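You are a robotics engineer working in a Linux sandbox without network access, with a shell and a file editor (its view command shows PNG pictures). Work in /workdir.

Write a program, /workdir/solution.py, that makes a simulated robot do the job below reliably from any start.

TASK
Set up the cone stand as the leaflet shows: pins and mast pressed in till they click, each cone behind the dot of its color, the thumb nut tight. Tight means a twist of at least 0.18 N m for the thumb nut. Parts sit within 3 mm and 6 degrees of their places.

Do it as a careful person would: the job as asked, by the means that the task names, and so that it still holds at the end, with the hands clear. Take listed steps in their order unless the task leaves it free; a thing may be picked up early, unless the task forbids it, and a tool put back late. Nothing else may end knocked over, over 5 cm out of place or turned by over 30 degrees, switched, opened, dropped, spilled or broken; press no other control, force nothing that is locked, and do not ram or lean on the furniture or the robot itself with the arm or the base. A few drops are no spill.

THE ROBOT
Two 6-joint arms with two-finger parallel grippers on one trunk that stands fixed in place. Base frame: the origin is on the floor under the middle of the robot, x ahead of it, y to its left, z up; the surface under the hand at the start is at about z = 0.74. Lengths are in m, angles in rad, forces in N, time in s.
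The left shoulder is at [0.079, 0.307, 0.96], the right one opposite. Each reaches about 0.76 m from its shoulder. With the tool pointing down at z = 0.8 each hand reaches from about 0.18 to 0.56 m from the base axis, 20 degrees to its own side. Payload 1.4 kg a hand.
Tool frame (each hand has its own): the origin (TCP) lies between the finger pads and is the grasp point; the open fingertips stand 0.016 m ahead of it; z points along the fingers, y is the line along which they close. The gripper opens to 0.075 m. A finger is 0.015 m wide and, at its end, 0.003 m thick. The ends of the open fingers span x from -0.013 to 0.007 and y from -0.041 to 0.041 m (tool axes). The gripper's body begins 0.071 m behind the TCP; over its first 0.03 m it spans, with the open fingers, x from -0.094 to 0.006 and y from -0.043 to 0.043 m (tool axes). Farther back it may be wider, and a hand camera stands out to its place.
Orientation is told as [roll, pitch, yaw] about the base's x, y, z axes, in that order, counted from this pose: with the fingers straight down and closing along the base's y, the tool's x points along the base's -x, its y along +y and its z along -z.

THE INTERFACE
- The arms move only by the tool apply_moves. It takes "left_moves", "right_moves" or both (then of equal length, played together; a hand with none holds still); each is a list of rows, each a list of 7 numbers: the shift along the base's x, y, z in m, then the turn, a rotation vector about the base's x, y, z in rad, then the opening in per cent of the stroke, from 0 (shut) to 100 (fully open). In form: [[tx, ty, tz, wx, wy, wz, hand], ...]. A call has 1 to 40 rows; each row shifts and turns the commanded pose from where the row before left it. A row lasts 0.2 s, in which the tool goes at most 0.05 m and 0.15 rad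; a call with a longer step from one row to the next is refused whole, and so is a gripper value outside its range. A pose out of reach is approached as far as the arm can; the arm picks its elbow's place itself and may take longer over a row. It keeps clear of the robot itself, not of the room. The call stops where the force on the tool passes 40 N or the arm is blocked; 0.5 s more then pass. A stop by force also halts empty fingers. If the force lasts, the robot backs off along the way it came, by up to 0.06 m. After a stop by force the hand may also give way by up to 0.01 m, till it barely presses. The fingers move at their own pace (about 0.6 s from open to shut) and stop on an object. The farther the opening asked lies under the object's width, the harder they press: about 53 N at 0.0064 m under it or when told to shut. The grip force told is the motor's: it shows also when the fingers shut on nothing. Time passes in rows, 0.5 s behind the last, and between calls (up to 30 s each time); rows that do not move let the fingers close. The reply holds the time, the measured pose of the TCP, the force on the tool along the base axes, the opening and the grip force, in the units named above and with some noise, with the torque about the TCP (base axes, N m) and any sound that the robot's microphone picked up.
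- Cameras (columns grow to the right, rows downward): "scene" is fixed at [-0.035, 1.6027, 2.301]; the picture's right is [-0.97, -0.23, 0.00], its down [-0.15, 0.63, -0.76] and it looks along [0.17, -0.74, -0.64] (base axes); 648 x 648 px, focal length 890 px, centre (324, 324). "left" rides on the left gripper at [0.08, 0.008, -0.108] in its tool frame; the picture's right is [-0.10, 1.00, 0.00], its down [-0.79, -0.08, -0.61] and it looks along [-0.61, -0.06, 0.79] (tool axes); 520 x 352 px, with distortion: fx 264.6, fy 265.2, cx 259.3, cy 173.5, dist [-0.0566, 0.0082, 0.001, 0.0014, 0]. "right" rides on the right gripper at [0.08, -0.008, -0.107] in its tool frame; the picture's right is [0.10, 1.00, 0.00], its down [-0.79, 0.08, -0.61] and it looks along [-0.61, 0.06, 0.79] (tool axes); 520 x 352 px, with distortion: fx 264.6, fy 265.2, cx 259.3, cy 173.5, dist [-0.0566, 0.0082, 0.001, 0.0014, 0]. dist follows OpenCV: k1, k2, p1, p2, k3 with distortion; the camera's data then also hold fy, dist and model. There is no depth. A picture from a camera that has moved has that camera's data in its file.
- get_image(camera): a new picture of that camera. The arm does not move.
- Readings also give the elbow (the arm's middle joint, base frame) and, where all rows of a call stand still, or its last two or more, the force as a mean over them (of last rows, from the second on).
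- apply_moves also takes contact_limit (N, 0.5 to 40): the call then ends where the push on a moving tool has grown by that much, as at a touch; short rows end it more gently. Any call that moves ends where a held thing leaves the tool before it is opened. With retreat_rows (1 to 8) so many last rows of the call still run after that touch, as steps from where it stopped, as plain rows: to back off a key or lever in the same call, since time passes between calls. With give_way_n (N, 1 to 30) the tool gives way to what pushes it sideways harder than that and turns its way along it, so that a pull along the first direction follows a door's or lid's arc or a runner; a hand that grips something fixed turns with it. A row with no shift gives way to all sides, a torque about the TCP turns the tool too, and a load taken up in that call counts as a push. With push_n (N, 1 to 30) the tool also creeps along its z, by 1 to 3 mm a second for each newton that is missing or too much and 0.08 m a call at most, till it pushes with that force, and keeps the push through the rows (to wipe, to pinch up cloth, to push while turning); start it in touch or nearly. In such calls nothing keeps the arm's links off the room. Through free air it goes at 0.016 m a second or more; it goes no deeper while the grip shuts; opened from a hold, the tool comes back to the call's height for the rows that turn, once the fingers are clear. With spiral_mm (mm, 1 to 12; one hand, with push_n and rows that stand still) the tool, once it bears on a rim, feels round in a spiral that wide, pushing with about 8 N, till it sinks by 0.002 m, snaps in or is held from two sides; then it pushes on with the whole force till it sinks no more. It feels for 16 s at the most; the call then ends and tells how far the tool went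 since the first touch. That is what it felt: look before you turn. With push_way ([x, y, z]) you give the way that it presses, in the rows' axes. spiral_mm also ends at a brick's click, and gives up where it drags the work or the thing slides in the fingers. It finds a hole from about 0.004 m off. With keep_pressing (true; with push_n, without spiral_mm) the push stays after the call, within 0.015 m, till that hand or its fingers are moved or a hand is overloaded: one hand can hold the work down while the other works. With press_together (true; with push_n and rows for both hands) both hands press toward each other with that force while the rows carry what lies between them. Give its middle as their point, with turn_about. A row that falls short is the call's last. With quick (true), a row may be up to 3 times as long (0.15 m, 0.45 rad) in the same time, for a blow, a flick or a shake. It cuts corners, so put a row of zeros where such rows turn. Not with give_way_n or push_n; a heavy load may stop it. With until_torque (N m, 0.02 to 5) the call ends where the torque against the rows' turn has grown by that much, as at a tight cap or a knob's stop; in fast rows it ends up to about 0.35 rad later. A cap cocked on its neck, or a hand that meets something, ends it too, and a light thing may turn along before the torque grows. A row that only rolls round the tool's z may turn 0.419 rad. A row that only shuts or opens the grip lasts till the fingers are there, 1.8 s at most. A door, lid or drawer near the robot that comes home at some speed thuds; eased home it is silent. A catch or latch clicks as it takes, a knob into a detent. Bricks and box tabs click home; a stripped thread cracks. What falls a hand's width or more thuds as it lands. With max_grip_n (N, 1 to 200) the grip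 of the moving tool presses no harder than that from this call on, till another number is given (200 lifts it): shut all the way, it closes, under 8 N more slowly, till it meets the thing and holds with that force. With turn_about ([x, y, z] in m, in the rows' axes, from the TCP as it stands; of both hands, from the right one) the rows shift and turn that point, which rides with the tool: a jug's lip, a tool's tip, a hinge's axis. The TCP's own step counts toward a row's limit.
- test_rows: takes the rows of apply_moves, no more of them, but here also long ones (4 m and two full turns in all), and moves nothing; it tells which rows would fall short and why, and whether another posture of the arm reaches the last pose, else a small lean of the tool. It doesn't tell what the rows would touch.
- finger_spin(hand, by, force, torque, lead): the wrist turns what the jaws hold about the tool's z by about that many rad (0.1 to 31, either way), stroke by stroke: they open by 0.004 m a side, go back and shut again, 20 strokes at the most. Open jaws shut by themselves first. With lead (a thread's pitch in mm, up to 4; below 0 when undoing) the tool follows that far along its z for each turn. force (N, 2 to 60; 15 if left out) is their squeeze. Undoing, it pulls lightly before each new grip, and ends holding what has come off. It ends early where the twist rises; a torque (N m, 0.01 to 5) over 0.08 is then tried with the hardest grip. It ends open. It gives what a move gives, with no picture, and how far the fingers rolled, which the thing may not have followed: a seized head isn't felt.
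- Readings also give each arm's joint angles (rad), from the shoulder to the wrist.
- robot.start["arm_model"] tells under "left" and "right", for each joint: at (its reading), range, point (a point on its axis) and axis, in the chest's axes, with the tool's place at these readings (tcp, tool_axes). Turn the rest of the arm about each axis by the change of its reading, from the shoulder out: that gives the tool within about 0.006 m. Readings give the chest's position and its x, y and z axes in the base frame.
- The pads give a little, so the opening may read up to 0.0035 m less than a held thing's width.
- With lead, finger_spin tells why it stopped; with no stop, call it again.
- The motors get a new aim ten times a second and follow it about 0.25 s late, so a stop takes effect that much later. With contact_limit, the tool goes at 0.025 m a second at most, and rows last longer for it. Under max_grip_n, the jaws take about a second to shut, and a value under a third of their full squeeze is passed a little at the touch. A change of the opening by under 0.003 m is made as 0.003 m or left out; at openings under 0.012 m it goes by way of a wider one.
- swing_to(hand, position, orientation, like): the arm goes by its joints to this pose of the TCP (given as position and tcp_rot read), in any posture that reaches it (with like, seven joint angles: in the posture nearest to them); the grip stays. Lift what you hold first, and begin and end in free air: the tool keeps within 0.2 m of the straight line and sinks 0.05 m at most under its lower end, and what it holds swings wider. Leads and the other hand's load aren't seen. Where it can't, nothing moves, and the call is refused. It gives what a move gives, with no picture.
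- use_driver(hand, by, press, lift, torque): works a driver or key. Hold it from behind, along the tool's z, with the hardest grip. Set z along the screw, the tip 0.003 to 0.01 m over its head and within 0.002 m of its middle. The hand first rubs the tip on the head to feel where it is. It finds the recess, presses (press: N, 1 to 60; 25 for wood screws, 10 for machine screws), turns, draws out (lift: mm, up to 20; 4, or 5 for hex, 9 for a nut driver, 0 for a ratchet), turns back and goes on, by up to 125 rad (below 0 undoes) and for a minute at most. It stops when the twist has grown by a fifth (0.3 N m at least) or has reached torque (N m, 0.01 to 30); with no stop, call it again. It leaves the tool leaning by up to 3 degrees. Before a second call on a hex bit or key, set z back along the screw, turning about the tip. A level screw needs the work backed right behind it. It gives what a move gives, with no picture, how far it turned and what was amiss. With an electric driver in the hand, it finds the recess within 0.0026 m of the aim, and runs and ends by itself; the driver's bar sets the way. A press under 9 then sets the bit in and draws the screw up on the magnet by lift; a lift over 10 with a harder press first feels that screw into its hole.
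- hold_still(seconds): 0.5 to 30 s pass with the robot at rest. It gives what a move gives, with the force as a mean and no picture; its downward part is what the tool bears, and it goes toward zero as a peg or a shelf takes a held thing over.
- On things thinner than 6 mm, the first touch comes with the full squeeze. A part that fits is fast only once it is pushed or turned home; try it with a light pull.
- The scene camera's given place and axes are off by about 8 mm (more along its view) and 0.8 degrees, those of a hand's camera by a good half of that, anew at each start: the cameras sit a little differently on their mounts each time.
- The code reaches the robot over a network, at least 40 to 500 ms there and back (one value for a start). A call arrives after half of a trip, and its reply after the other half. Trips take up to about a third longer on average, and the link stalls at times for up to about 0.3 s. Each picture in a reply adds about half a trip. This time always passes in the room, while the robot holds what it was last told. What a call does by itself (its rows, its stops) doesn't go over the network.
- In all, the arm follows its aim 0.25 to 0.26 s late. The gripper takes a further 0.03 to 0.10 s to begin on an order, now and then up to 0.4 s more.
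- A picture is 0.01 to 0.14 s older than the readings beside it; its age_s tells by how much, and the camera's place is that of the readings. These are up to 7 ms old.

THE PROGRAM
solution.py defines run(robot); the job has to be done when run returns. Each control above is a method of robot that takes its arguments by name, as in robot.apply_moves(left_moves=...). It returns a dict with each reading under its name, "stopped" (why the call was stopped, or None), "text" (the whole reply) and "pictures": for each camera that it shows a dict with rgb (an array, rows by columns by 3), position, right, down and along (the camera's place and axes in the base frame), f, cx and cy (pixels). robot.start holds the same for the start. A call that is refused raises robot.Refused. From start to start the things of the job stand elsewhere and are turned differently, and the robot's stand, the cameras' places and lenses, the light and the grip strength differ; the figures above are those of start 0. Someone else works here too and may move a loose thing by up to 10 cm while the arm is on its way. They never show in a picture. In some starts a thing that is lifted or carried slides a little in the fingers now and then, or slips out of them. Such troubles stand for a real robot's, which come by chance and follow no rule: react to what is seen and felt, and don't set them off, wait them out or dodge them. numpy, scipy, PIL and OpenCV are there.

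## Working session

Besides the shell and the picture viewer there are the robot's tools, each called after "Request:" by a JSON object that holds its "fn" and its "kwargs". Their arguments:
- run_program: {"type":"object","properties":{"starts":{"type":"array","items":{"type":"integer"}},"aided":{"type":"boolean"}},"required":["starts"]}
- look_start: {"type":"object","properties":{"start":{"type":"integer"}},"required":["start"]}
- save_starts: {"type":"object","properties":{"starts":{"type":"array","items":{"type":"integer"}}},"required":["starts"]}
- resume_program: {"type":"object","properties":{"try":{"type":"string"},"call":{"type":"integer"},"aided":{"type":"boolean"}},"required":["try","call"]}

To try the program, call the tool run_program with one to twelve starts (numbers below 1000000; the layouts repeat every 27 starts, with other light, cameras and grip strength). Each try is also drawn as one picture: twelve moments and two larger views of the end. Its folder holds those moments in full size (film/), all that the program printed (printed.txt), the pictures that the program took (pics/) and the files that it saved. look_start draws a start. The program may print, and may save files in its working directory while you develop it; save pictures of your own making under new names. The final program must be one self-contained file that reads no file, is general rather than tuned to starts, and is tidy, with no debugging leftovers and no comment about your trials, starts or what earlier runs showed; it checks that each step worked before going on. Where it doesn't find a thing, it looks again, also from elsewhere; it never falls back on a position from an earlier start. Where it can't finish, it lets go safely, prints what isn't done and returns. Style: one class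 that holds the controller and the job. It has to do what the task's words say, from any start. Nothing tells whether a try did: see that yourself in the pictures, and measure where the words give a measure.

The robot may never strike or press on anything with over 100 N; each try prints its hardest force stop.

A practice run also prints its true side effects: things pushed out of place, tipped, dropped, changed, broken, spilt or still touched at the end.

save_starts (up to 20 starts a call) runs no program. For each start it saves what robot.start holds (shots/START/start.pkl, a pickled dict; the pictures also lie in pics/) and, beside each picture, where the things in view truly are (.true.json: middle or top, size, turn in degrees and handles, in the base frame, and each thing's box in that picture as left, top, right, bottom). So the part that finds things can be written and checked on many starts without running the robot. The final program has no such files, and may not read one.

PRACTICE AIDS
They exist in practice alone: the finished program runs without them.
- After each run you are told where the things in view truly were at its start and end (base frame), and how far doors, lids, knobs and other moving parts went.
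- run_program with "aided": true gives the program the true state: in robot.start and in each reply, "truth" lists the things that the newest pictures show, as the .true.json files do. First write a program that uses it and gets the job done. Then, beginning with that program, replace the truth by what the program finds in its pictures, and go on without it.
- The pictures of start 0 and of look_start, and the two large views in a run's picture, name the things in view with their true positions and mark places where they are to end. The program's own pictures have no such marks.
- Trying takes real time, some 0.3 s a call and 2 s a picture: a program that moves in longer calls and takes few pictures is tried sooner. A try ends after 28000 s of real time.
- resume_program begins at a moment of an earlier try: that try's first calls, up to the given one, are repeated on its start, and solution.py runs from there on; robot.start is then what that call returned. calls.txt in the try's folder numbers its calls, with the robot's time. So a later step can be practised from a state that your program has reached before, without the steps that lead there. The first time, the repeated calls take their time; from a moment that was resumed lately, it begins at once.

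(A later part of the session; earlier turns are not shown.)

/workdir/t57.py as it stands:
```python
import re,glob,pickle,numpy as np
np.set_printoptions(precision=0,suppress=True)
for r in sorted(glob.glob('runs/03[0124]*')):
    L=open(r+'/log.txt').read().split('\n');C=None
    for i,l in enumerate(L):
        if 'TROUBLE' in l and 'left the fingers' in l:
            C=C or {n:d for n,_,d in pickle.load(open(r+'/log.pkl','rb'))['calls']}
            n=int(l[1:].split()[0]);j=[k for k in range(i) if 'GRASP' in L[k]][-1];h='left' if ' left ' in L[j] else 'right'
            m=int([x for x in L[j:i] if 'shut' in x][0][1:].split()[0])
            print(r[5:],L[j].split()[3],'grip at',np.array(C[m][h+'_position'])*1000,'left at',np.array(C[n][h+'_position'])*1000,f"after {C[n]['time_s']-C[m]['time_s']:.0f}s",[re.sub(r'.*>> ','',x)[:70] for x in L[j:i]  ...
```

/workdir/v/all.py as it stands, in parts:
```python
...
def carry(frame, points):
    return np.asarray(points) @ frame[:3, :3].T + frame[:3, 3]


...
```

Request:
{"fn": "run_program", "kwargs": {"starts": [166,167,169,170,172,179,183,171,174,178,162,163], "aided": true}}

```text
start 166: the program ran to its end; ended at 1336 s after 611 calls; force stops 1, the hardest at 40 N; side effects: none; picture: runs/035_start166/film.png
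truly, at the start (base frame, m): cone stand base middle [0.404, 0.061, 0.762], turned -88.0 degrees; cone holder middle [0.225, 0.417, 0.762], turned 111.0 degrees; yellow thread cone middle [0.485, -0.32, 0.791], turned -89.0 degrees; cone holder middle [0.263, 0.011, 0.755], turned -118.0 degrees; green thread cone middle [0.394, -0.165, 0.791], turned 23.0 degrees; cone holder middle [0.21, 0.331, 0.759], turned -92.0 degrees; red thread cone middle [0.385, -0.312, 0.791], turned -89.0 degrees; cone holder middle [0.288, 0.602, 0.755], turned -48.0 degrees; blue thread cone middle [0.476, -0.186, 0.791], turned 6.0 degrees; thread guide bar middle [0.293, -0.321, 0.756], turned 98.0 degrees; spool pin middle [0.386, 0.475, 0.793], turned -90.0 degrees; spool pin middle [0.386, 0.415, 0.793], turned -90.0 degrees; spool pin middle [0.386, 0.355, 0.793], turned -90.0 degrees; spool pin middle [0.386, 0.295, 0.793], turned -90.0 degrees; square mast middle [0.466, 0.415, 0.843], turned -90.0 degrees; thumb nut middle [0.461, 0.315, 0.755], turned -90.0 degrees
truly, at the end (base frame, m): cone stand base middle [0.404, 0.061, 0.762], turned -88.0 degrees; cone holder middle [0.387, 0.096, 0.776], turned 22.0 degrees; yellow thread cone middle [0.385, 0.168, 0.807], turned -38.0 degrees; cone holder middle [0.392, -0.048, 0.776], turned -159.0 degrees; green thread cone middle [0.458, -0.104, 0.779], turned -170.0 degrees; cone holder middle [0.389, 0.025, 0.776], turned -140.0 degrees; red thread cone middle [0.391, 0.024, 0.807], turned -29.0 degrees; cone holder middle [0.384, 0.168, 0.776], turned -123.0 degrees; blue thread cone middle [0.393, -0.049, 0.807], turned 99.0 degrees; thread guide bar middle [0.293, -0.321, 0.756], turned 98.0 degrees; spool pin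 middle [0.384, 0.168, 0.79], turned -150.0 degrees; spool pin middle [0.386, 0.096, 0.79], turned -133.0 degrees; square mast middle [0.466, 0.415, 0.843], turned -90.0 degrees; thumb nut middle [0.461, 0.315, 0.755], turned -90.0 degrees; cone stand pin parts board middle [0.366, 0.385, 0.759], turned -90.0 degrees; cone stand thread parts board middle [0.399, -0.251, 0.744], turned -89.0 degrees
Trouble: the cone has left the fingers.
Trouble: the cone lies the other way round.
Trouble: the cone lies the other way round.
Trouble: the cone is not where it was.
Trouble: the cone lies the other way round.
Trouble: the cone is not where it was.
Trouble: the cone lies the other way round.
Trouble: the cone lies the other way round.
Trouble: the cone lies the other way round.
Giving up: a step keeps failing.
Not fitted: cone, mast, bar, nut

start 167: the program ran to its end; ended at 1208 s after 656 calls; force stops 0; side effects: none; picture: runs/035_start167/film.png
truly, at the start (base frame, m): cone stand base middle [0.417, -0.027, 0.762], turned -93.0 degrees; cone holder middle [0.285, 0.28, 0.763], turned 42.0 degrees; yellow thread cone middle [0.436, -0.424, 0.791], turned -92.0 degrees; cone holder middle [0.277, 0.204, 0.763], turned -177.0 degrees; green thread cone middle [0.35, -0.277, 0.791], turned -92.0 degrees; cone holder middle [0.218, 0.396, 0.76], turned -2.0 degrees; red thread cone middle [0.336, -0.411, 0.791], turned -92.0 degrees; cone holder middle [0.63, 0.249, 0.755], turned -13.0 degrees; blue thread cone middle [0.462, -0.247, 0.791], turned -156.0 degrees; thread guide bar middle [0.238, -0.242, 0.756], turned -91.0 degrees; spool pin middle [0.386, 0.375, 0.793], turned -90.0 degrees; spool pin middle [0.386, 0.315, 0.793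], turned -90.0 degrees; spool pin middle [0.386, 0.255, 0.793], turned -90.0 degrees; spool pin middle [0.386, 0.195, 0.793], turned -90.0 degrees; square mast middle [0.466, 0.315, 0.843], turned -90.0 degrees; thumb nut middle [0.451, 0.202, 0.755], turned 149.0 degrees
truly, at the end (base frame, m): cone stand base middle [0.417, -0.027, 0.762], turned -93.0 degrees; cone holder middle [0.403, 0.01, 0.776], turned 8.0 degrees; yellow thread cone middle [0.407, 0.081, 0.807], turned -81.0 degrees; cone holder middle [0.407, 0.082, 0.776], turned -117.0 degrees; green thread cone middle [0.404, 0.011, 0.807], turned -48.0 degrees; cone holder middle [0.399, -0.062, 0.776], turned -85.0 degrees; red thread cone middle [0.399, -0.062, 0.807], turned 11.0 degrees; cone holder middle [0.396, -0.134, 0.776], turned 12.0 degrees; blue thread cone middle [0.397, -0.135, 0.807], turned -100.0 degrees; thread guide bar middle [0.238, -0.242, 0.756], turned -91.0 degrees; square mast middle [0.5, 0.025, 0.746], turned -91.0 degrees; thumb nut middle [0.451, 0.202, 0.755], turned 149.0 degrees; cone stand thread parts board middle [0.353, -0.352, 0.744], turned -92.0 degrees; cone stand pin parts board middle [0.366, 0.285, 0.759], turned -90.0 degrees
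Trouble: the holder has left the fingers.
Trouble: the cone has left the fingers.
Trouble: the mast has left the fingers.
Trouble: there is no way to take the mast.
Trouble: there is no way to take the mast.
Trouble: there is no way to take the mast.
Trouble: there is no way to take the mast.
Trouble: there is no way to take the mast.
Trouble: there is no way to take the mast.
Trouble: there is no way to take the mast.
Giving up: a step keeps failing.
Not fitted: mast, bar, nut

start 169: the program ran to its end; ended at 1206 s after 632 calls; force stops 0; side effects: none; picture: runs/035_start169/film.png
truly, at the start (base frame, m): cone stand base middle [0.456, -0.13, 0.762], turned -90.0 degrees; cone holder middle [0.325, 0.361, 0.755], turned -109.0 degrees; yellow thread cone middle [0.482, -0.488, 0.791], turned -174.0 degrees; cone holder middle [0.481, 0.42, 0.755], turned 42.0 degrees; green thread cone middle [0.421, -0.363, 0.791], turned -95.0 degrees; cone holder middle [0.303, -0.203, 0.755], turned -109.0 degrees; red thread cone middle [0.4, -0.497, 0.791], turned -95.0 degrees; cone holder middle [0.293, 0.061, 0.763], turned 45.0 degrees; blue thread cone middle [0.514, -0.339, 0.791], turned -38.0 degrees; thread guide bar middle [0.309, -0.442, 0.756], turned 83.0 degrees; spool pin middle [0.436, 0.275, 0.793], turned -90.0 degrees; spool pin middle [0.436, 0.215, 0.793], turned -90.0 degrees; spool pin middle [0.436, 0.155, 0.793], turned -90.0 degrees; spool pin middle [0.436, 0.095, 0.793], turned -90.0 degrees; square mast middle [0.516, 0.215, 0.843], turned -90.0 degrees; thumb nut middle [0.501, 0.124, 0.755], turned -172.0 degrees
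truly, at the end (base frame, m): cone stand base middle [0.356, -0.132, 0.762], turned -89.0 degrees; cone holder middle [0.325, 0.361, 0.755], turned -109.0 degrees; yellow thread cone middle [0.482, -0.488, 0.791], turned -174.0 degrees; cone holder middle [0.481, 0.42, 0.755], turned 42.0 degrees; green thread cone middle [0.421, -0.363, 0.791], turned -95.0 degrees; cone holder middle [0.352, 0.138, 0.763], turned -93.0 degrees; red thread cone middle [0.4, -0.497, 0.791], turned -95.0 degrees; cone holder middle [0.299, 0.061, 0.763], turned 45.0 degrees; blue thread cone middle [0.514, -0.339, 0.791], turned -38.0 degrees; thread guide bar middle [0.309, -0.442, 0.756], turned 83.0 degrees; spool pin middle [0.337, -0.302, 0.754], turned 113.0 degrees; spool pin middle [0.339, -0.097, 0.79], turned -120.0 degrees; spool pin middle [0.34, -0.169, 0.79], turned -129.0 degrees; spool pin middle [0.339, -0.025, 0.79], turned -89.0 degrees; square mast middle [0.516, 0.215, 0.843], turned -90.0 degrees; thumb nut middle [0.501, 0.124, 0.755], turned -172.0 degrees
Trouble: the pin has left the fingers.
Trouble: the pin is not where it was.
Trouble: the pin lies the other way round.
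Trouble: the pin lies the other way round.
Trouble: the pin lies the other way round.
Trouble: the pin lies the other way round.
Trouble: the pin lies the other way round.
Trouble: the pin lies the other way round.
Trouble: the pin lies the other way round.
Trouble: the pin lies the other way round.
Trouble: the pin lies the other way round.
Trouble: the fingers did not get round the pin.
Trouble: the fingers did not close on the pin.
Trouble: the fingers did not close on the pin.
Trouble: the fingers did not close on the pin.
Trouble: the fingers did not close on the pin.
Trouble: the fingers did not close on the pin.

start 170: the program ran to its end; ended at 620 s after 316 calls; force stops 0; side effects: none; picture: runs/035_start170/film.png
truly, at the start (base frame, m): cone stand base middle [0.453, 0.02, 0.762], turned -96.0 degrees; cone holder middle [0.239, 0.456, 0.755], turned -132.0 degrees; yellow thread cone middle [0.55, -0.351, 0.791], turned 128.0 degrees; cone holder middle [0.345, 0.545, 0.755], turned -70.0 degrees; green thread cone middle [0.443, -0.22, 0.791], turned -87.0 degrees; cone holder middle [0.595, 0.254, 0.755], turned -62.0 degrees; red thread cone middle [0.44, -0.355, 0.791], turned -87.0 degrees; cone holder middle [0.329, 0.344, 0.763], turned 109.0 degrees; blue thread cone middle [0.534, -0.183, 0.791], turned -171.0 degrees; thread guide bar middle [0.327, -0.308, 0.756], turned 110.0 degrees; spool pin middle [0.436, 0.425, 0.793], turned -90.0 degrees; spool pin middle [0.436, 0.365, 0.793], turned -90.0 degrees; spool pin middle [0.436, 0.305, 0.793], turned -90.0 degrees; spool pin middle [0.436, 0.245, 0.793], turned -90.0 degrees; square mast middle [0.516, 0.365, 0.843], turned -90.0 degrees; thumb nut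 middle [0.511, 0.265, 0.755], turned -90.0 degrees
truly, at the end (base frame, m): cone stand base middle [0.407, 0.024, 0.762], turned -96.0 degrees; cone holder middle [0.239, 0.456, 0.755], turned -132.0 degrees; yellow thread cone middle [0.55, -0.351, 0.791], turned 128.0 degrees; cone holder middle [0.345, 0.545, 0.755], turned -70.0 degrees; green thread cone middle [0.443, -0.22, 0.791], turned -87.0 degrees; cone holder middle [0.595, 0.254, 0.755], turned -62.0 degrees; red thread cone middle [0.44, -0.355, 0.791], turned -87.0 degrees; cone holder middle [0.329, 0.344, 0.763], turned 109.0 degrees; blue thread cone middle [0.534, -0.183, 0.791], turned -171.0 degrees; thread guide bar middle [0.327, -0.308, 0.756], turned 110.0 degrees; spool pin middle [0.396, 0.062, 0.79], turned -142.0 degrees; spool pin middle [0.371, 0.102, 0.767], turned 160.0 degrees; square mast middle [0.516, 0.365, 0.843], turned -90.0 degrees; thumb nut middle [0.511, 0.265, 0.755], turned -90.0 degrees; cone stand pin parts board middle [0.416, 0.335, 0.759], turned -90.0 degrees; cone stand thread parts board middle [0.452, -0.294, 0.744], turned -87.0 degrees
Trouble: the pin has left the fingers.
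Trouble: the pin lies the other way round.
Trouble: the pin lies the other way round.
Trouble: the pin lies the other way round.
Trouble: the pin lies the other way round.
Trouble: the pin lies the other way round.
Trouble: the pin lies the other way round.
Trouble: the pin lies the other way round.
Giving up: a step keeps failing.
Not fitted: pin, holder, holder, holder, holder, cone, cone, cone, cone, mast, bar, nut

start 172: the program ran to its end; ended at 1262 s after 675 calls; force stops 0; side effects: none; picture: runs/035_start172/film.png
truly, at the start (base frame, m): cone stand base middle [0.414, 0.006, 0.762], turned -89.0 degrees; cone holder middle [0.236, 0.521, 0.755], turned 116.0 degrees; yellow thread cone middle [0.454, -0.372, 0.791], turned -91.0 degrees; cone holder middle [0.23, 0.077, 0.755], turned 36.0 degrees; green thread cone middle [0.348, -0.215, 0.791], turned 114.0 degrees; cone holder middle [0.281, 0.219, 0.763], turned -179.0 degrees; red thread cone middle [0.354, -0.359, 0.791], turned -91.0 degrees; cone holder middle [0.358, 0.541, 0.755], turned 16.0 degrees; blue thread cone middle [0.479, -0.205, 0.791], turned 26.0 degrees; thread guide bar middle [0.234, -0.098, 0.753], turned 106.0 degrees; spool pin middle [0.402, 0.416, 0.793], turned -89.0 degrees; spool pin middle [0.403, 0.356, 0.793], turned -89.0 degrees; spool pin middle [0.404, 0.296, 0.793], turned -89.0 degrees; spool pin middle [0.405, 0.236, 0.793], turned -89.0 degrees; square mast middle [0.483, 0.358, 0.843], turned -89.0 degrees; thumb nut middle [0.48, 0.258, 0.755], turned -89.0 degrees
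truly, at the end (base frame, m): cone stand base middle [0.414, 0.006, 0.762], turned -89.0 degrees; cone holder middle [0.397, 0.041, 0.776], turned 12.0 degrees; yellow thread cone middle [0.395, 0.113, 0.807], turned -16.0 degrees; cone holder middle [0.401, -0.103, 0.776], turned 16.0 degrees; green thread cone middle [0.398, 0.041, 0.807], turned 174.0 degrees; cone holder middle [0.399, -0.031, 0.776], turned 163.0 degrees; red thread cone middle [0.4, -0.031, 0.807], turned -7.0 degrees; cone holder middle [0.395, 0.114, 0.776], turned -58.0 degrees; blue thread cone middle [0.402, -0.104, 0.807], turned 90.0 degrees; thread guide bar middle [0.234, -0.098, 0.753], turned 106.0 degrees; square mast middle [0.51, 0.101, 0.75], turned 92.0 degrees; thumb nut middle [0.48, 0.258, 0.755], turned -89.0 degrees; cone stand pin parts board middle [0.384, 0.326, 0.759], turned -89.0 degrees; cone stand thread parts board middle [0.37, -0.3, 0.744], turned -91.0 degrees
Trouble: the holder has left the fingers.
Trouble: the cone has left the fingers.
Trouble: the cone has been moved.
Trouble: the mast has left the fingers.
Trouble: the mast lies the other way round.
Trouble: the mast lies the other way round.
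Trouble: the mast lies the other way round.
Trouble: the mast lies the other way round.
Trouble: the mast lies the other way round.
Trouble: the mast lies the other way round.
Trouble: the fingers did not get round the mast.
Giving up: a step keeps failing.
Not fitted: mast, bar, nut

start 179: the program ran to its end; ended at 470 s after 210 calls; force stops 0; side effects: none; picture: runs/035_start179/film.png
truly, at the start (base frame, m): cone stand base middle [0.488, -0.086, 0.762], turned -93.0 degrees; cone holder middle [0.348, 0.031, 0.755], turned 130.0 degrees; yellow thread cone middle [0.533, -0.433, 0.791], turned -61.0 degrees; cone holder middle [0.306, 0.195, 0.755], turned 64.0 degrees; green thread cone middle [0.442, -0.298, 0.791], turned 48.0 degrees; cone holder middle [0.416, 0.256, 0.763], turned 76.0 degrees; red thread cone middle [0.439, -0.454, 0.791], turned -90.0 degrees; cone holder middle [0.541, 0.389, 0.76], turned -175.0 degrees; blue thread cone middle [0.537, -0.32, 0.791], turned -79.0 degrees; thread guide bar middle [0.339, -0.229, 0.754], turned 82.0 degrees; spool pin middle [0.505, 0.327, 0.793], turned -91.0 degrees; spool pin middle [0.504, 0.267, 0.793], turned -91.0 degrees; spool pin middle [0.502, 0.207, 0.793], turned -91.0 degrees; spool pin middle [0.501, 0.147, 0.793], turned -91.0 degrees; square mast middle [0.584, 0.266, 0.843], turned -91.0 degrees; thumb nut middle [0.577, 0.166, 0.755], turned -91.0 degrees
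truly, at the end (base frame, m): cone stand base middle [0.488, -0.086, 0.762], turned -93.0 degrees; cone holder middle [0.348, 0.031, 0.755], turned 130.0 degrees; yellow thread cone middle [0.533, -0.433, 0.791], turned -61.0 degrees; cone holder middle [0.306, 0.195, 0.755], turned 64.0 degrees; green thread cone middle [0.442, -0.298, 0.791], turned 48.0 degrees; cone holder middle [0.416, 0.256, 0.763], turned 76.0 degrees; red thread cone middle [0.439, -0.454, 0.791], turned -90.0 degrees; cone holder middle [0.541, 0.389, 0.76], turned -175.0 degrees; blue thread cone middle [0.537, -0.32, 0.791], turned -79.0 degrees; thread guide bar middle [0.381, -0.144, 0.755], turned 91.0 degrees; spool pin middle [0.505, 0.327, 0.793], turned -91.0 degrees; spool pin middle [0.504, 0.267, 0.793], turned -91.0 degrees; spool pin middle [0.502, 0.207, 0.793], turned -91.0 degrees; spool pin middle [0.501, 0.147, 0.793], turned -91.0 degrees; square mast middle [0.584, 0.266, 0.843], turned -91.0 degrees; thumb nut middle [0.577, 0.166, 0.755], turned -91.0 degrees
Trouble: the bar has left the fingers.
Trouble: the bar does not show in the fingers.
Trouble: the bar does not show in the fingers.
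Trouble: the bar does not show in the fingers.
Trouble: the bar does not show in the fingers.
Trouble: the bar does not show in the fingers.
Trouble: the bar does not show in the fingers.
Trouble: the bar does not show in the fingers.
Giving up: a step keeps failing.
Trouble: the bar does not show in the fingers.
Trouble: the bar does not show in the fingers.
Not fitted: pin, pin, pin, pin, holder, holder, holder, holder, cone, cone, cone, cone, mast, bar, nut

start 183: the program ran to its end; ended at 1731 s after 970 calls; force stops 0; side effects: none; picture: runs/035_start183/film.png
truly, at the start (base frame, m): cone stand base middle [0.502, 0.076, 0.762], turned -85.0 degrees; cone holder middle [0.34, 0.176, 0.755], turned -177.0 degrees; yellow thread cone middle [0.557, -0.328, 0.791], turned -93.0 degrees; cone holder middle [0.601, 0.607, 0.755], turned 99.0 degrees; green thread cone middle [0.474, -0.179, 0.791], turned -93.0 degrees; cone holder middle [0.367, -0.023, 0.755], turned -102.0 degrees; red thread cone middle [0.457, -0.313, 0.791], turned -93.0 degrees; cone holder middle [0.598, 0.507, 0.763], turned 43.0 degrees; blue thread cone middle [0.575, -0.147, 0.791], turned -39.0 degrees; thread guide bar middle [0.416, -0.237, 0.756], turned -179.0 degrees; spool pin middle [0.486, 0.475, 0.793], turned -90.0 degrees; spool pin middle [0.486, 0.415, 0.793], turned -90.0 degrees; spool pin middle [0.486, 0.355, 0.793], turned -90.0 degrees; spool pin middle [0.486, 0.295, 0.793], turned -90.0 degrees; square mast middle [0.566, 0.415, 0.843], turned -90.0 degrees; thumb nut middle [0.561, 0.315, 0.755], turned -90.0 degrees
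truly, at the end (base frame, m): cone stand base middle [0.409, 0.077, 0.762], turned -85.0 degrees; cone holder middle [0.402, -0.032, 0.776], turned 179.0 degrees; yellow thread cone middle [0.384, 0.184, 0.807], turned -45.0 degrees; cone holder middle [0.385, 0.183, 0.776], turned 45.0 degrees; green thread cone middle [0.391, 0.11, 0.807], turned -45.0 degrees; cone holder middle [0.396, 0.039, 0.776], turned -129.0 degrees; red thread cone middle [0.397, 0.039, 0.807], turned -8.0 degrees; cone holder middle [0.39, 0.111, 0.776], turned 29.0 degrees; blue thread cone middle [0.403, -0.032, 0.807], turned 9.0 degrees; thread guide bar middle [0.293, -0.027, 0.748], turned -90.0 degrees; square mast middle [0.463, 0.08, 0.855], turned -85.0 degrees; thumb nut middle [0.562, 0.317, 0.755], turned -86.0 degrees; cone stand pin parts board middle [0.466, 0.385, 0.759], turned -90.0 degrees; cone stand thread parts board middle [0.475, -0.254, 0.744], turned -93.0 degrees
Trouble: the cone has left the fingers.
Trouble: the mast has left the fingers.
Trouble: the mast is not where it was.
Trouble: there is no room to take the mast that way.
Trouble: there is no room to take the mast that way.
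Trouble: the bar has left the fingers.
Trouble: the stand does not show where it was.
Trouble: the stand does not show where it was.
Trouble: the stand does not show where it was.
Trouble: the stand does not show where it was.
Trouble: the stand does not show where it was.
Trouble: the stand does not show where it was.
Trouble: the stand does not show where it was.
Trouble: the stand does not show where it was.
Giving up: a step keeps failing.
Not fitted: bar, nut

start 171: the program ran to its end; ended at 1347 s after 719 calls; force stops 0; side effects: none; picture: runs/035_start171/film.png
truly, at the start (base frame, m): cone stand base middle [0.436, -0.027, 0.762], turned -96.0 degrees; cone holder middle [0.313, 0.497, 0.755], turned 125.0 degrees; yellow thread cone middle [0.529, -0.417, 0.791], turned -71.0 degrees; cone holder middle [0.286, 0.293, 0.763], turned -169.0 degrees; green thread cone middle [0.414, -0.251, 0.791], turned -105.0 degrees; cone holder middle [0.287, 0.088, 0.755], turned -126.0 degrees; red thread cone middle [0.419, -0.404, 0.791], turned -85.0 degrees; cone holder middle [0.686, 0.305, 0.755], turned 139.0 degrees; blue thread cone middle [0.513, -0.284, 0.791], turned -85.0 degrees; thread guide bar middle [0.323, -0.437, 0.756], turned 87.0 degrees; spool pin middle [0.436, 0.375, 0.793], turned -90.0 degrees; spool pin middle [0.436, 0.315, 0.793], turned -90.0 degrees; spool pin middle [0.436, 0.255, 0.793], turned -90.0 degrees; spool pin middle [0.436, 0.195, 0.793], turned -90.0 degrees; square mast middle [0.516, 0.315, 0.843], turned -90.0 degrees; thumb nut middle [0.524, 0.213, 0.755], turned -26.0 degrees
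truly, at the end (base frame, m): cone stand base middle [0.404, -0.025, 0.762], turned -96.0 degrees; cone holder middle [0.393, 0.012, 0.776], turned 49.0 degrees; yellow thread cone middle [0.4, 0.085, 0.807], turned -5.0 degrees; cone holder middle [0.385, -0.059, 0.776], turned 150.0 degrees; green thread cone middle [0.393, 0.012, 0.807], turned -37.0 degrees; cone holder middle [0.378, -0.131, 0.776], turned -178.0 degrees; red thread cone middle [0.386, -0.059, 0.807], turned -6.0 degrees; cone holder middle [0.4, 0.084, 0.776], turned 87.0 degrees; blue thread cone middle [0.378, -0.131, 0.807], turned -5.0 degrees; thread guide bar middle [0.323, -0.437, 0.756], turned 87.0 degrees; square mast middle [0.5, -0.005, 0.746], turned -94.0 degrees; thumb nut middle [0.524, 0.213, 0.755], turned -26.0 degrees; cone stand thread parts board middle [0.428, -0.342, 0.744], turned -85.0 degrees; cone stand pin parts board middle [0.416, 0.285, 0.759], turned -90.0 degrees
Trouble: the pin has left the fingers.
Trouble: the pin lies the other way round.
Trouble: the pin lies the other way round.
Trouble: the pin lies the other way round.
Trouble: the pin lies the other way round.
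Trouble: the cone has left the fingers.
Trouble: the mast has left the fingers.
Trouble: there is no way to take the mast.
Trouble: there is no way to take the mast.
Trouble: there is no way to take the mast.
Trouble: there is no way to take the mast.
Trouble: there is no way to take the mast.
Trouble: there is no way to take the mast.
Trouble: there is no way to take the mast.
Giving up: a step keeps failing.
Not fitted: mast, bar, nut

start 174: the program ran to its end; ended at 1068 s after 497 calls; force stops 0; side effects: none; picture: runs/035_start174/film.png
truly, at the start (base frame, m): cone stand base middle [0.496, 0.02, 0.762], turned -86.0 degrees; cone holder middle [0.518, 0.553, 0.755], turned -132.0 degrees; yellow thread cone middle [0.561, -0.362, 0.791], turned -89.0 degrees; cone holder middle [0.353, 0.477, 0.76], turned 46.0 degrees; cone holder middle [0.35, 0.08, 0.755], turned -163.0 degrees; red thread cone middle [0.461, -0.354, 0.791], turned -89.0 degrees; cone holder middle [0.592, 0.429, 0.763], turned 11.0 degrees; blue thread cone middle [0.575, -0.222, 0.791], turned -92.0 degrees; thread guide bar middle [0.306, -0.376, 0.748], turned -91.0 degrees; spool pin middle [0.495, 0.416, 0.793], turned -89.0 degrees; spool pin middle [0.496, 0.356, 0.793], turned -89.0 degrees; spool pin middle [0.496, 0.296, 0.793], turned -89.0 degrees; spool pin middle [0.497, 0.236, 0.793], turned -89.0 degrees; square mast middle [0.576, 0.357, 0.843], turned -89.0 degrees; thumb nut middle [0.572, 0.257, 0.755], turned -89.0 degrees; cone stand thread parts board middle [0.475, -0.293, 0.744], turned -89.0 degrees
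truly, at the end (base frame, m): cone stand base middle [0.411, 0.023, 0.762], turned -86.0 degrees; cone holder middle [0.518, 0.553, 0.755], turned -132.0 degrees; yellow thread cone middle [0.561, -0.362, 0.791], turned -89.0 degrees; cone holder middle [0.353, 0.477, 0.76], turned 46.0 degrees; green thread cone middle [0.469, -0.218, 0.791], turned -89.0 degrees; cone holder middle [0.41, 0.237, 0.763], turned -146.0 degrees; red thread cone middle [0.461, -0.354, 0.791], turned -89.0 degrees; cone holder middle [0.592, 0.429, 0.763], turned 11.0 degrees; blue thread cone middle [0.575, -0.222, 0.791], turned -92.0 degrees; thread guide bar middle [0.306, -0.376, 0.748], turned -91.0 degrees; spool pin middle [0.398, -0.014, 0.79], turned -150.0 degrees; spool pin middle [0.393, 0.057, 0.79], turned -132.0 degrees; spool pin middle [0.399, 0.201, 0.755], turned -62.0 degrees; spool pin middle [0.404, -0.086, 0.79], turned -116.0 degrees; square mast middle [0.576, 0.357, 0.843], turned -89.0 degrees; thumb nut middle [0.572, 0.257, 0.755], turned -89.0 degrees
Trouble: the pin has left the fingers.
Trouble: the pin is not found.
Trouble: the pin is not found.
Trouble: the pin is not found.
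Trouble: the pin lies the other way round.
Trouble: the pin is not where it was.
Trouble: the pin is not where it was.
Trouble: the pin is not where it was.
Giving up: a step keeps failing.
Not fitted: pin, holder, holder, holder, holder, cone, cone, cone, cone, mast, bar, nut

start 178: the program ran to its end; ended at 643 s after 345 calls; force stops 0; side effects: none; picture: runs/035_start178/film.png
truly, at the start (base frame, m): cone stand base middle [0.43, 0.013, 0.762], turned -90.0 degrees; cone holder middle [0.563, 0.183, 0.759], turned -174.0 degrees; yellow thread cone middle [0.514, -0.371, 0.791], turned -94.0 degrees; cone holder middle [0.358, 0.518, 0.755], turned -176.0 degrees; green thread cone middle [0.435, -0.22, 0.791], turned -94.0 degrees; cone holder middle [0.234, 0.082, 0.755], turned 148.0 degrees; red thread cone middle [0.415, -0.354, 0.791], turned -94.0 degrees; cone holder middle [0.62, 0.405, 0.755], turned -5.0 degrees; blue thread cone middle [0.523, -0.267, 0.791], turned 31.0 degrees; thread guide bar middle [0.261, -0.172, 0.748], turned -91.0 degrees; spool pin middle [0.436, 0.425, 0.793], turned -90.0 degrees; spool pin middle [0.436, 0.365, 0.793], turned -90.0 degrees; spool pin middle [0.436, 0.305, 0.793], turned -90.0 degrees; spool pin middle [0.436, 0.245, 0.793], turned -90.0 degrees; square mast middle [0.516, 0.365, 0.843], turned -90.0 degrees; thumb nut middle [0.511, 0.265, 0.755], turned -90.0 degrees
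truly, at the end (base frame, m): cone stand base middle [0.43, 0.013, 0.762], turned -90.0 degrees; cone holder middle [0.563, 0.183, 0.759], turned -173.0 degrees; yellow thread cone middle [0.514, -0.371, 0.791], turned -94.0 degrees; cone holder middle [0.358, 0.518, 0.755], turned -176.0 degrees; green thread cone middle [0.435, -0.22, 0.791], turned -94.0 degrees; cone holder middle [0.234, 0.082, 0.755], turned 148.0 degrees; red thread cone middle [0.415, -0.354, 0.791], turned -94.0 degrees; cone holder middle [0.62, 0.405, 0.755], turned -5.0 degrees; blue thread cone middle [0.523, -0.267, 0.791], turned 31.0 degrees; thread guide bar middle [0.261, -0.172, 0.748], turned -91.0 degrees; spool pin middle [0.414, 0.121, 0.79], turned -136.0 degrees; spool pin middle [0.414, -0.095, 0.79], turned -145.0 degrees; spool pin middle [0.448, 0.173, 0.763], turned -169.0 degrees; spool pin middle [0.414, -0.023, 0.79], turned -132.0 degrees; square mast middle [0.516, 0.365, 0.843], turned -90.0 degrees; thumb nut middle [0.511, 0.265, 0.755], turned -90.0 degrees
Trouble: the pin has left the fingers.
Trouble: the pin lies the other way round.
Trouble: the pin lies the other way round.
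Trouble: the pin does not show ahead of the fingers.
Trouble: the fingers did not get round the pin.
Trouble: the fingers did not get round the pin.
Trouble: the pin lies the other way round.
Trouble: the pin lies the other way round.
Trouble: there is no way to take the pin.
Giving up: a step keeps failing.
Not fitted: pin, holder, holder, holder, holder, cone, cone, cone, cone, mast, bar, nut

start 162: the program ran to its end; ended at 1480 s after 839 calls; force stops 0; side effects: none; picture: runs/035_start162/film.png
truly, at the start (base frame, m): cone stand base middle [0.456, -0.08, 0.762], turned -90.0 degrees; cone holder middle [0.365, 0.287, 0.763], turned -61.0 degrees; yellow thread cone middle [0.487, -0.445, 0.791], turned -176.0 degrees; cone holder middle [0.308, -0.07, 0.755], turned 138.0 degrees; green thread cone middle [0.391, -0.284, 0.791], turned -74.0 degrees; cone holder middle [0.366, 0.202, 0.763], turned 81.0 degrees; red thread cone middle [0.401, -0.452, 0.791], turned -87.0 degrees; cone holder middle [0.272, 0.222, 0.762], turned 167.0 degrees; blue thread cone middle [0.483, -0.317, 0.791], turned 115.0 degrees; thread guide bar middle [0.304, -0.442, 0.756], turned 95.0 degrees; spool pin middle [0.426, 0.324, 0.793], turned -86.0 degrees; spool pin middle [0.43, 0.264, 0.793], turned -86.0 degrees; spool pin middle [0.434, 0.204, 0.793], turned -86.0 degrees; spool pin middle [0.438, 0.145, 0.793], turned -86.0 degrees; square mast middle [0.509, 0.27, 0.843], turned -86.0 degrees; thumb nut middle [0.511, 0.17, 0.755], turned -86.0 degrees
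truly, at the end (base frame, m): cone stand base middle [0.398, -0.084, 0.762], turned -90.0 degrees; yellow thread cone middle [0.382, 0.024, 0.807], turned -116.0 degrees; green thread cone middle [0.382, -0.049, 0.807], turned -2.0 degrees; cone holder middle [0.382, 0.024, 0.776], turned 24.0 degrees; red thread cone middle [0.382, -0.12, 0.807], turned 11.0 degrees; blue thread cone middle [0.384, -0.192, 0.807], turned 71.0 degrees; thread guide bar middle [0.441, -0.084, 0.931], turned -87.0 degrees; square mast middle [0.441, -0.084, 0.856], turned 179.0 degrees; thumb nut middle [0.441, -0.084, 0.947], turned -128.0 degrees; cone stand thread parts board middle [0.415, -0.389, 0.744], turned -87.0 degrees; cone stand pin parts board middle [0.412, 0.233, 0.759], turned -86.0 degrees
Trouble: the holder has left the fingers.
Trouble: the cone has left the fingers.
Trouble: the left arm was stopped (dropped).
Trouble: the bar has left the fingers.
The cone stand is set up.

start 163: the program ran to its end; ended at 1213 s after 682 calls; force stops 0; side effects: none; picture: runs/035_start163/film.png
truly, at the start (base frame, m): cone stand base middle [0.493, -0.142, 0.762], turned -87.0 degrees; cone holder middle [0.348, 0.267, 0.763], turned 160.0 degrees; yellow thread cone middle [0.57, -0.498, 0.791], turned 94.0 degrees; cone holder middle [0.628, 0.099, 0.759], turned -57.0 degrees; green thread cone middle [0.464, -0.377, 0.791], turned -89.0 degrees; cone holder middle [0.447, 0.268, 0.763], turned -83.0 degrees; red thread cone middle [0.455, -0.512, 0.791], turned -89.0 degrees; cone holder middle [0.358, 0.037, 0.761], turned -32.0 degrees; blue thread cone middle [0.546, -0.377, 0.791], turned -3.0 degrees; thread guide bar middle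 [0.37, -0.453, 0.756], turned -89.0 degrees; spool pin middle [0.499, 0.268, 0.793], turned -92.0 degrees; spool pin middle [0.497, 0.208, 0.793], turned -92.0 degrees; spool pin middle [0.494, 0.148, 0.793], turned -92.0 degrees; spool pin middle [0.492, 0.088, 0.793], turned -92.0 degrees; square mast middle [0.577, 0.205, 0.843], turned -92.0 degrees; thumb nut middle [0.568, 0.105, 0.755], turned -92.0 degrees
truly, at the end (base frame, m): cone stand base middle [0.349, -0.145, 0.762], turned -87.0 degrees; cone holder middle [0.329, -0.037, 0.776], turned 87.0 degrees; yellow thread cone middle [0.329, -0.038, 0.807], turned -123.0 degrees; cone holder middle [0.336, -0.182, 0.776], turned -116.0 degrees; green thread cone middle [0.333, -0.111, 0.807], turned 4.0 degrees; cone holder middle [0.332, -0.11, 0.776], turned -127.0 degrees; red thread cone middle [0.336, -0.182, 0.807], turned -101.0 degrees; cone holder middle [0.338, -0.254, 0.776], turned -103.0 degrees; blue thread cone middle [0.339, -0.255, 0.807], turned -47.0 degrees; thread guide bar middle [0.37, -0.453, 0.756], turned -89.0 degrees; spool pin middle [0.329, -0.038, 0.79], turned -118.0 degrees; square mast middle [0.501, -0.001, 0.751], turned 88.0 degrees; thumb nut middle [0.568, 0.106, 0.755], turned -98.0 degrees; cone stand thread parts board middle [0.47, -0.452, 0.744], turned -89.0 degrees
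Trouble: the holder has left the fingers.
Trouble: the cone has left the fingers.
Trouble: the mast has left the fingers.
Trouble: the mast lies the other way round.
Trouble: there is no way to take the mast.
Trouble: there is no way to take the mast.
Trouble: there is no way to take the mast.
Trouble: there is no way to take the mast.
Trouble: there is no way to take the mast.
Trouble: there is no way to take the mast.
Giving up: a step keeps failing.
Not fitted: mast, bar, nut
```

```bash
cd /workdir
cat lg.sh; . lg.sh; lg 035_start179 66 135 170 | grep -v "stroke\|wide" | head -50; cat vw.py | head -30
```

```text
lg () 
{ 
    awk -v a=$2 -v b=$3 '{n=substr($1,2)+0} n>=a&&n<=b' runs/$1/log.txt | grep -v -e stroke | cut -c1-${4:-190}
}
[69 t144]   fit sight bar 0.96 d [-2.1  1.8  0.9] z 746.9 tilt 3.9
[71 t146]   fit sight bar 0.97 d [ 0.1 -0.9  0.3] z 747.2 tilt 3.7
[73 t149]   fit sight bar 0.88 d [-0.2  2.2 -0.9] z 746.3 tilt 4.0
[75 t153]   shut 21.7
[77 t154] measure bar [0.83] marks 194/216 grip [ 0.1 -4.1 -1.7  0.1  3.3 -0.4]
[77 t154] DELIVER bar None [ 352. -400.  748.] yaw 0.0 tilt 0.0
[77 t154] DROP bar 7 40
[78 t159]    >> heard: thud
[79 t162] TROUBLE RuntimeError('the bar has left the fingers') ['fit_next:2401', 'bring_base_near:2332', 'deliver:2566', 'deliver:2070', 'travel:1251', 'follow:1138', 'ch
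[79 t162] recover
[93 t189]   fit find_lost bar None
[93 t189]   fit find_lost bar 0.73 d [-0.2  6.6 -6.2] z 733.8 tilt 20.5
[93 t189]   fit find_lost bar 0.43 d [-1.5 15.7 -1.1] z 746.9 tilt 8.6
[93 t189]   fit find_lost bar 0.50 d [-5.  -8.8 -1.6] z 738.4 tilt 22.3
[93 t189]   fit find_lost bar 0.25 d [ 2.4 10.1  0.8] z 748.8 tilt 5.0
[93 t189] FOUND bar [ 379.8 -201.4  733.8] yaw -5.5 tilt 20.5 None ERR [  6.2   9.  -15.7] tilt 20.5/90
[93 t189] GRASP bar  right az 90 lean 5 follow 0.5 roll 0 past -45 ease 0.14 [ 379.8 -201.4  733.8] yaw -5.5 tilt 20.5
[96 t197]   fit check_surroundings cone 0.80 d [-0.2  1.4 -1.1] z 745.2 tilt 1.1
[96 t197]   fit check_surroundings bar 0.70 d [-10.7  14.8   0.3] z 734.1 tilt 21.9
[96 t197]   fit sight bar 0.66 d [1.6 3.  1.1] z 735.2 tilt 16.5
[98 t199]   fit sight bar 0.69 d [-1.1 -8.6 -0.5] z 734.7 tilt 17.1
[100 t202]   fit sight bar 0.75 d [ 4.2 -4.6 -2.8] z 731.9 tilt 6.5
[102 t205]   shut 15.8
[104 t207] measure bar [0.29] marks 153/169 grip [-1.9 -3.8  0.4 -1.8  1.2 -0.1]
[104 t207] TROUBLE RuntimeError('the bar does not show in the fingers') ['fit_next:2401', 'bring_base_near:2331', 'take:2018', 'measure:2571', 'measure:1691']
[104 t207] recover
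[111 t224] DELIVER bar None [ 376. -136.  740.] yaw 0.0 tilt 0.0
[113 t234]   lookouts [] inf
[114 t234] measure bar [0.27] marks 237/262 grip [-1.2 -4.5  0.3 -3.   0.7 -0. ]
[114 t234] TROUBLE RuntimeError('the bar does not show in the fingers') ['fit_next:2417', 'deliver:2566', 'deliver:2071', 'insert:2123', 'measure:2571', 'measure:1691']
[114 t234] recover
[120 t248] DELIVER bar None [ 376. -136.  740.] yaw 0.0 tilt 0.0
[122 t257]   lookouts [] inf
[123 t257] measure bar [0.3] marks 234/258 grip [-0.9 -4.1  0.8 -2.1  1.1 -1. ]
[123 t257] TROUBLE RuntimeError('the bar does not show in the fingers') ['fit_next:2417', 'deliver:2566', 'deliver:2071', 'insert:2123', 'measure:2571', 'measure:1691']
[123 t257] recover
[129 t271] DELIVER bar None [ 376. -136.  740.] yaw 0.0 tilt 0.0
[131 t281]   lookouts [] inf
[132 t281] measure bar [0.3] marks 238/262 grip [-0.3 -6.8  1.5 -5.2  0.9 -0.9]
[132 t281] TROUBLE RuntimeError('the bar does not show in the fingers') ['fit_next:2417', 'deliver:2566', 'deliver:2071', 'insert:2123', 'measure:2571', 'measure:1691']
[132 t281] recover
from off import *
# vw.py "RUN:[calls] RUN:[calls]" scale radius z cols: held part (red, as believed before the measure) in the shots taken at these calls
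sc=float(sys.argv[2]) if len(sys.argv)>2 else 1;rad=int(sys.argv[3]) if len(sys.argv)>3 else 0;z=float(sys.argv[4])/1000 if len(sys.argv)>4 else 0;ims=[]
for item in sys.argv[1].split():
  run,sel=item.split(':');sel=eval(sel);L=load(run)['shots'];s=from_cp(sorted(glob.glob(f'runs/{run}/cp_*'))[0])
  for r in L:
    if r['n'] not in sel: continue
    sh=at_shot(s,r);items=[];c=carry(s.tool(sh.hand),(0,0,0));hid=None
    for p in s.parts:
        if p.hand:
            items.append((s.tool(p.hand)@p.grip,OUTLINES[p.kind],(0,0,255)));c=carry(items[-1][0],UP*z)
            if p.hand is not sh.hand: p.frame=items[-1][0];hid=s.masked(sh,p)
        elif p.frame is not None and carry(inverse(sh.camera),place_of(p.frame))[2]>.03 and p.kind in r['tag']:
            items.append((p.frame,outline_of(p),(0,255,0)))
            if rad and not any(q.hand for q in s.parts): c=carry(p.frame,UP*z)
    if os.environ.get('MASK'):
        hid=sh.hidden if hid is None else hid;e=(hid>0)&~(cv2.erode(hid,np.ones((3,3),np.uint8))>0);sh.rgb[e]=sh.rgb[e]//2+(127,127,0)
    m=draw(sh,items,sc,(*project(sh,c),rad) if rad else None,hid);cv2.putText(m,f"{run[9:]}:{r['n']} {r['hand']} {r['tag']}",(4,16),0,.5,(0,255,255),1);ims.append(m)
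mont(ims,'v/a.png',int(sys.argv[5]) if len(sys.argv)>5 else 3)
```

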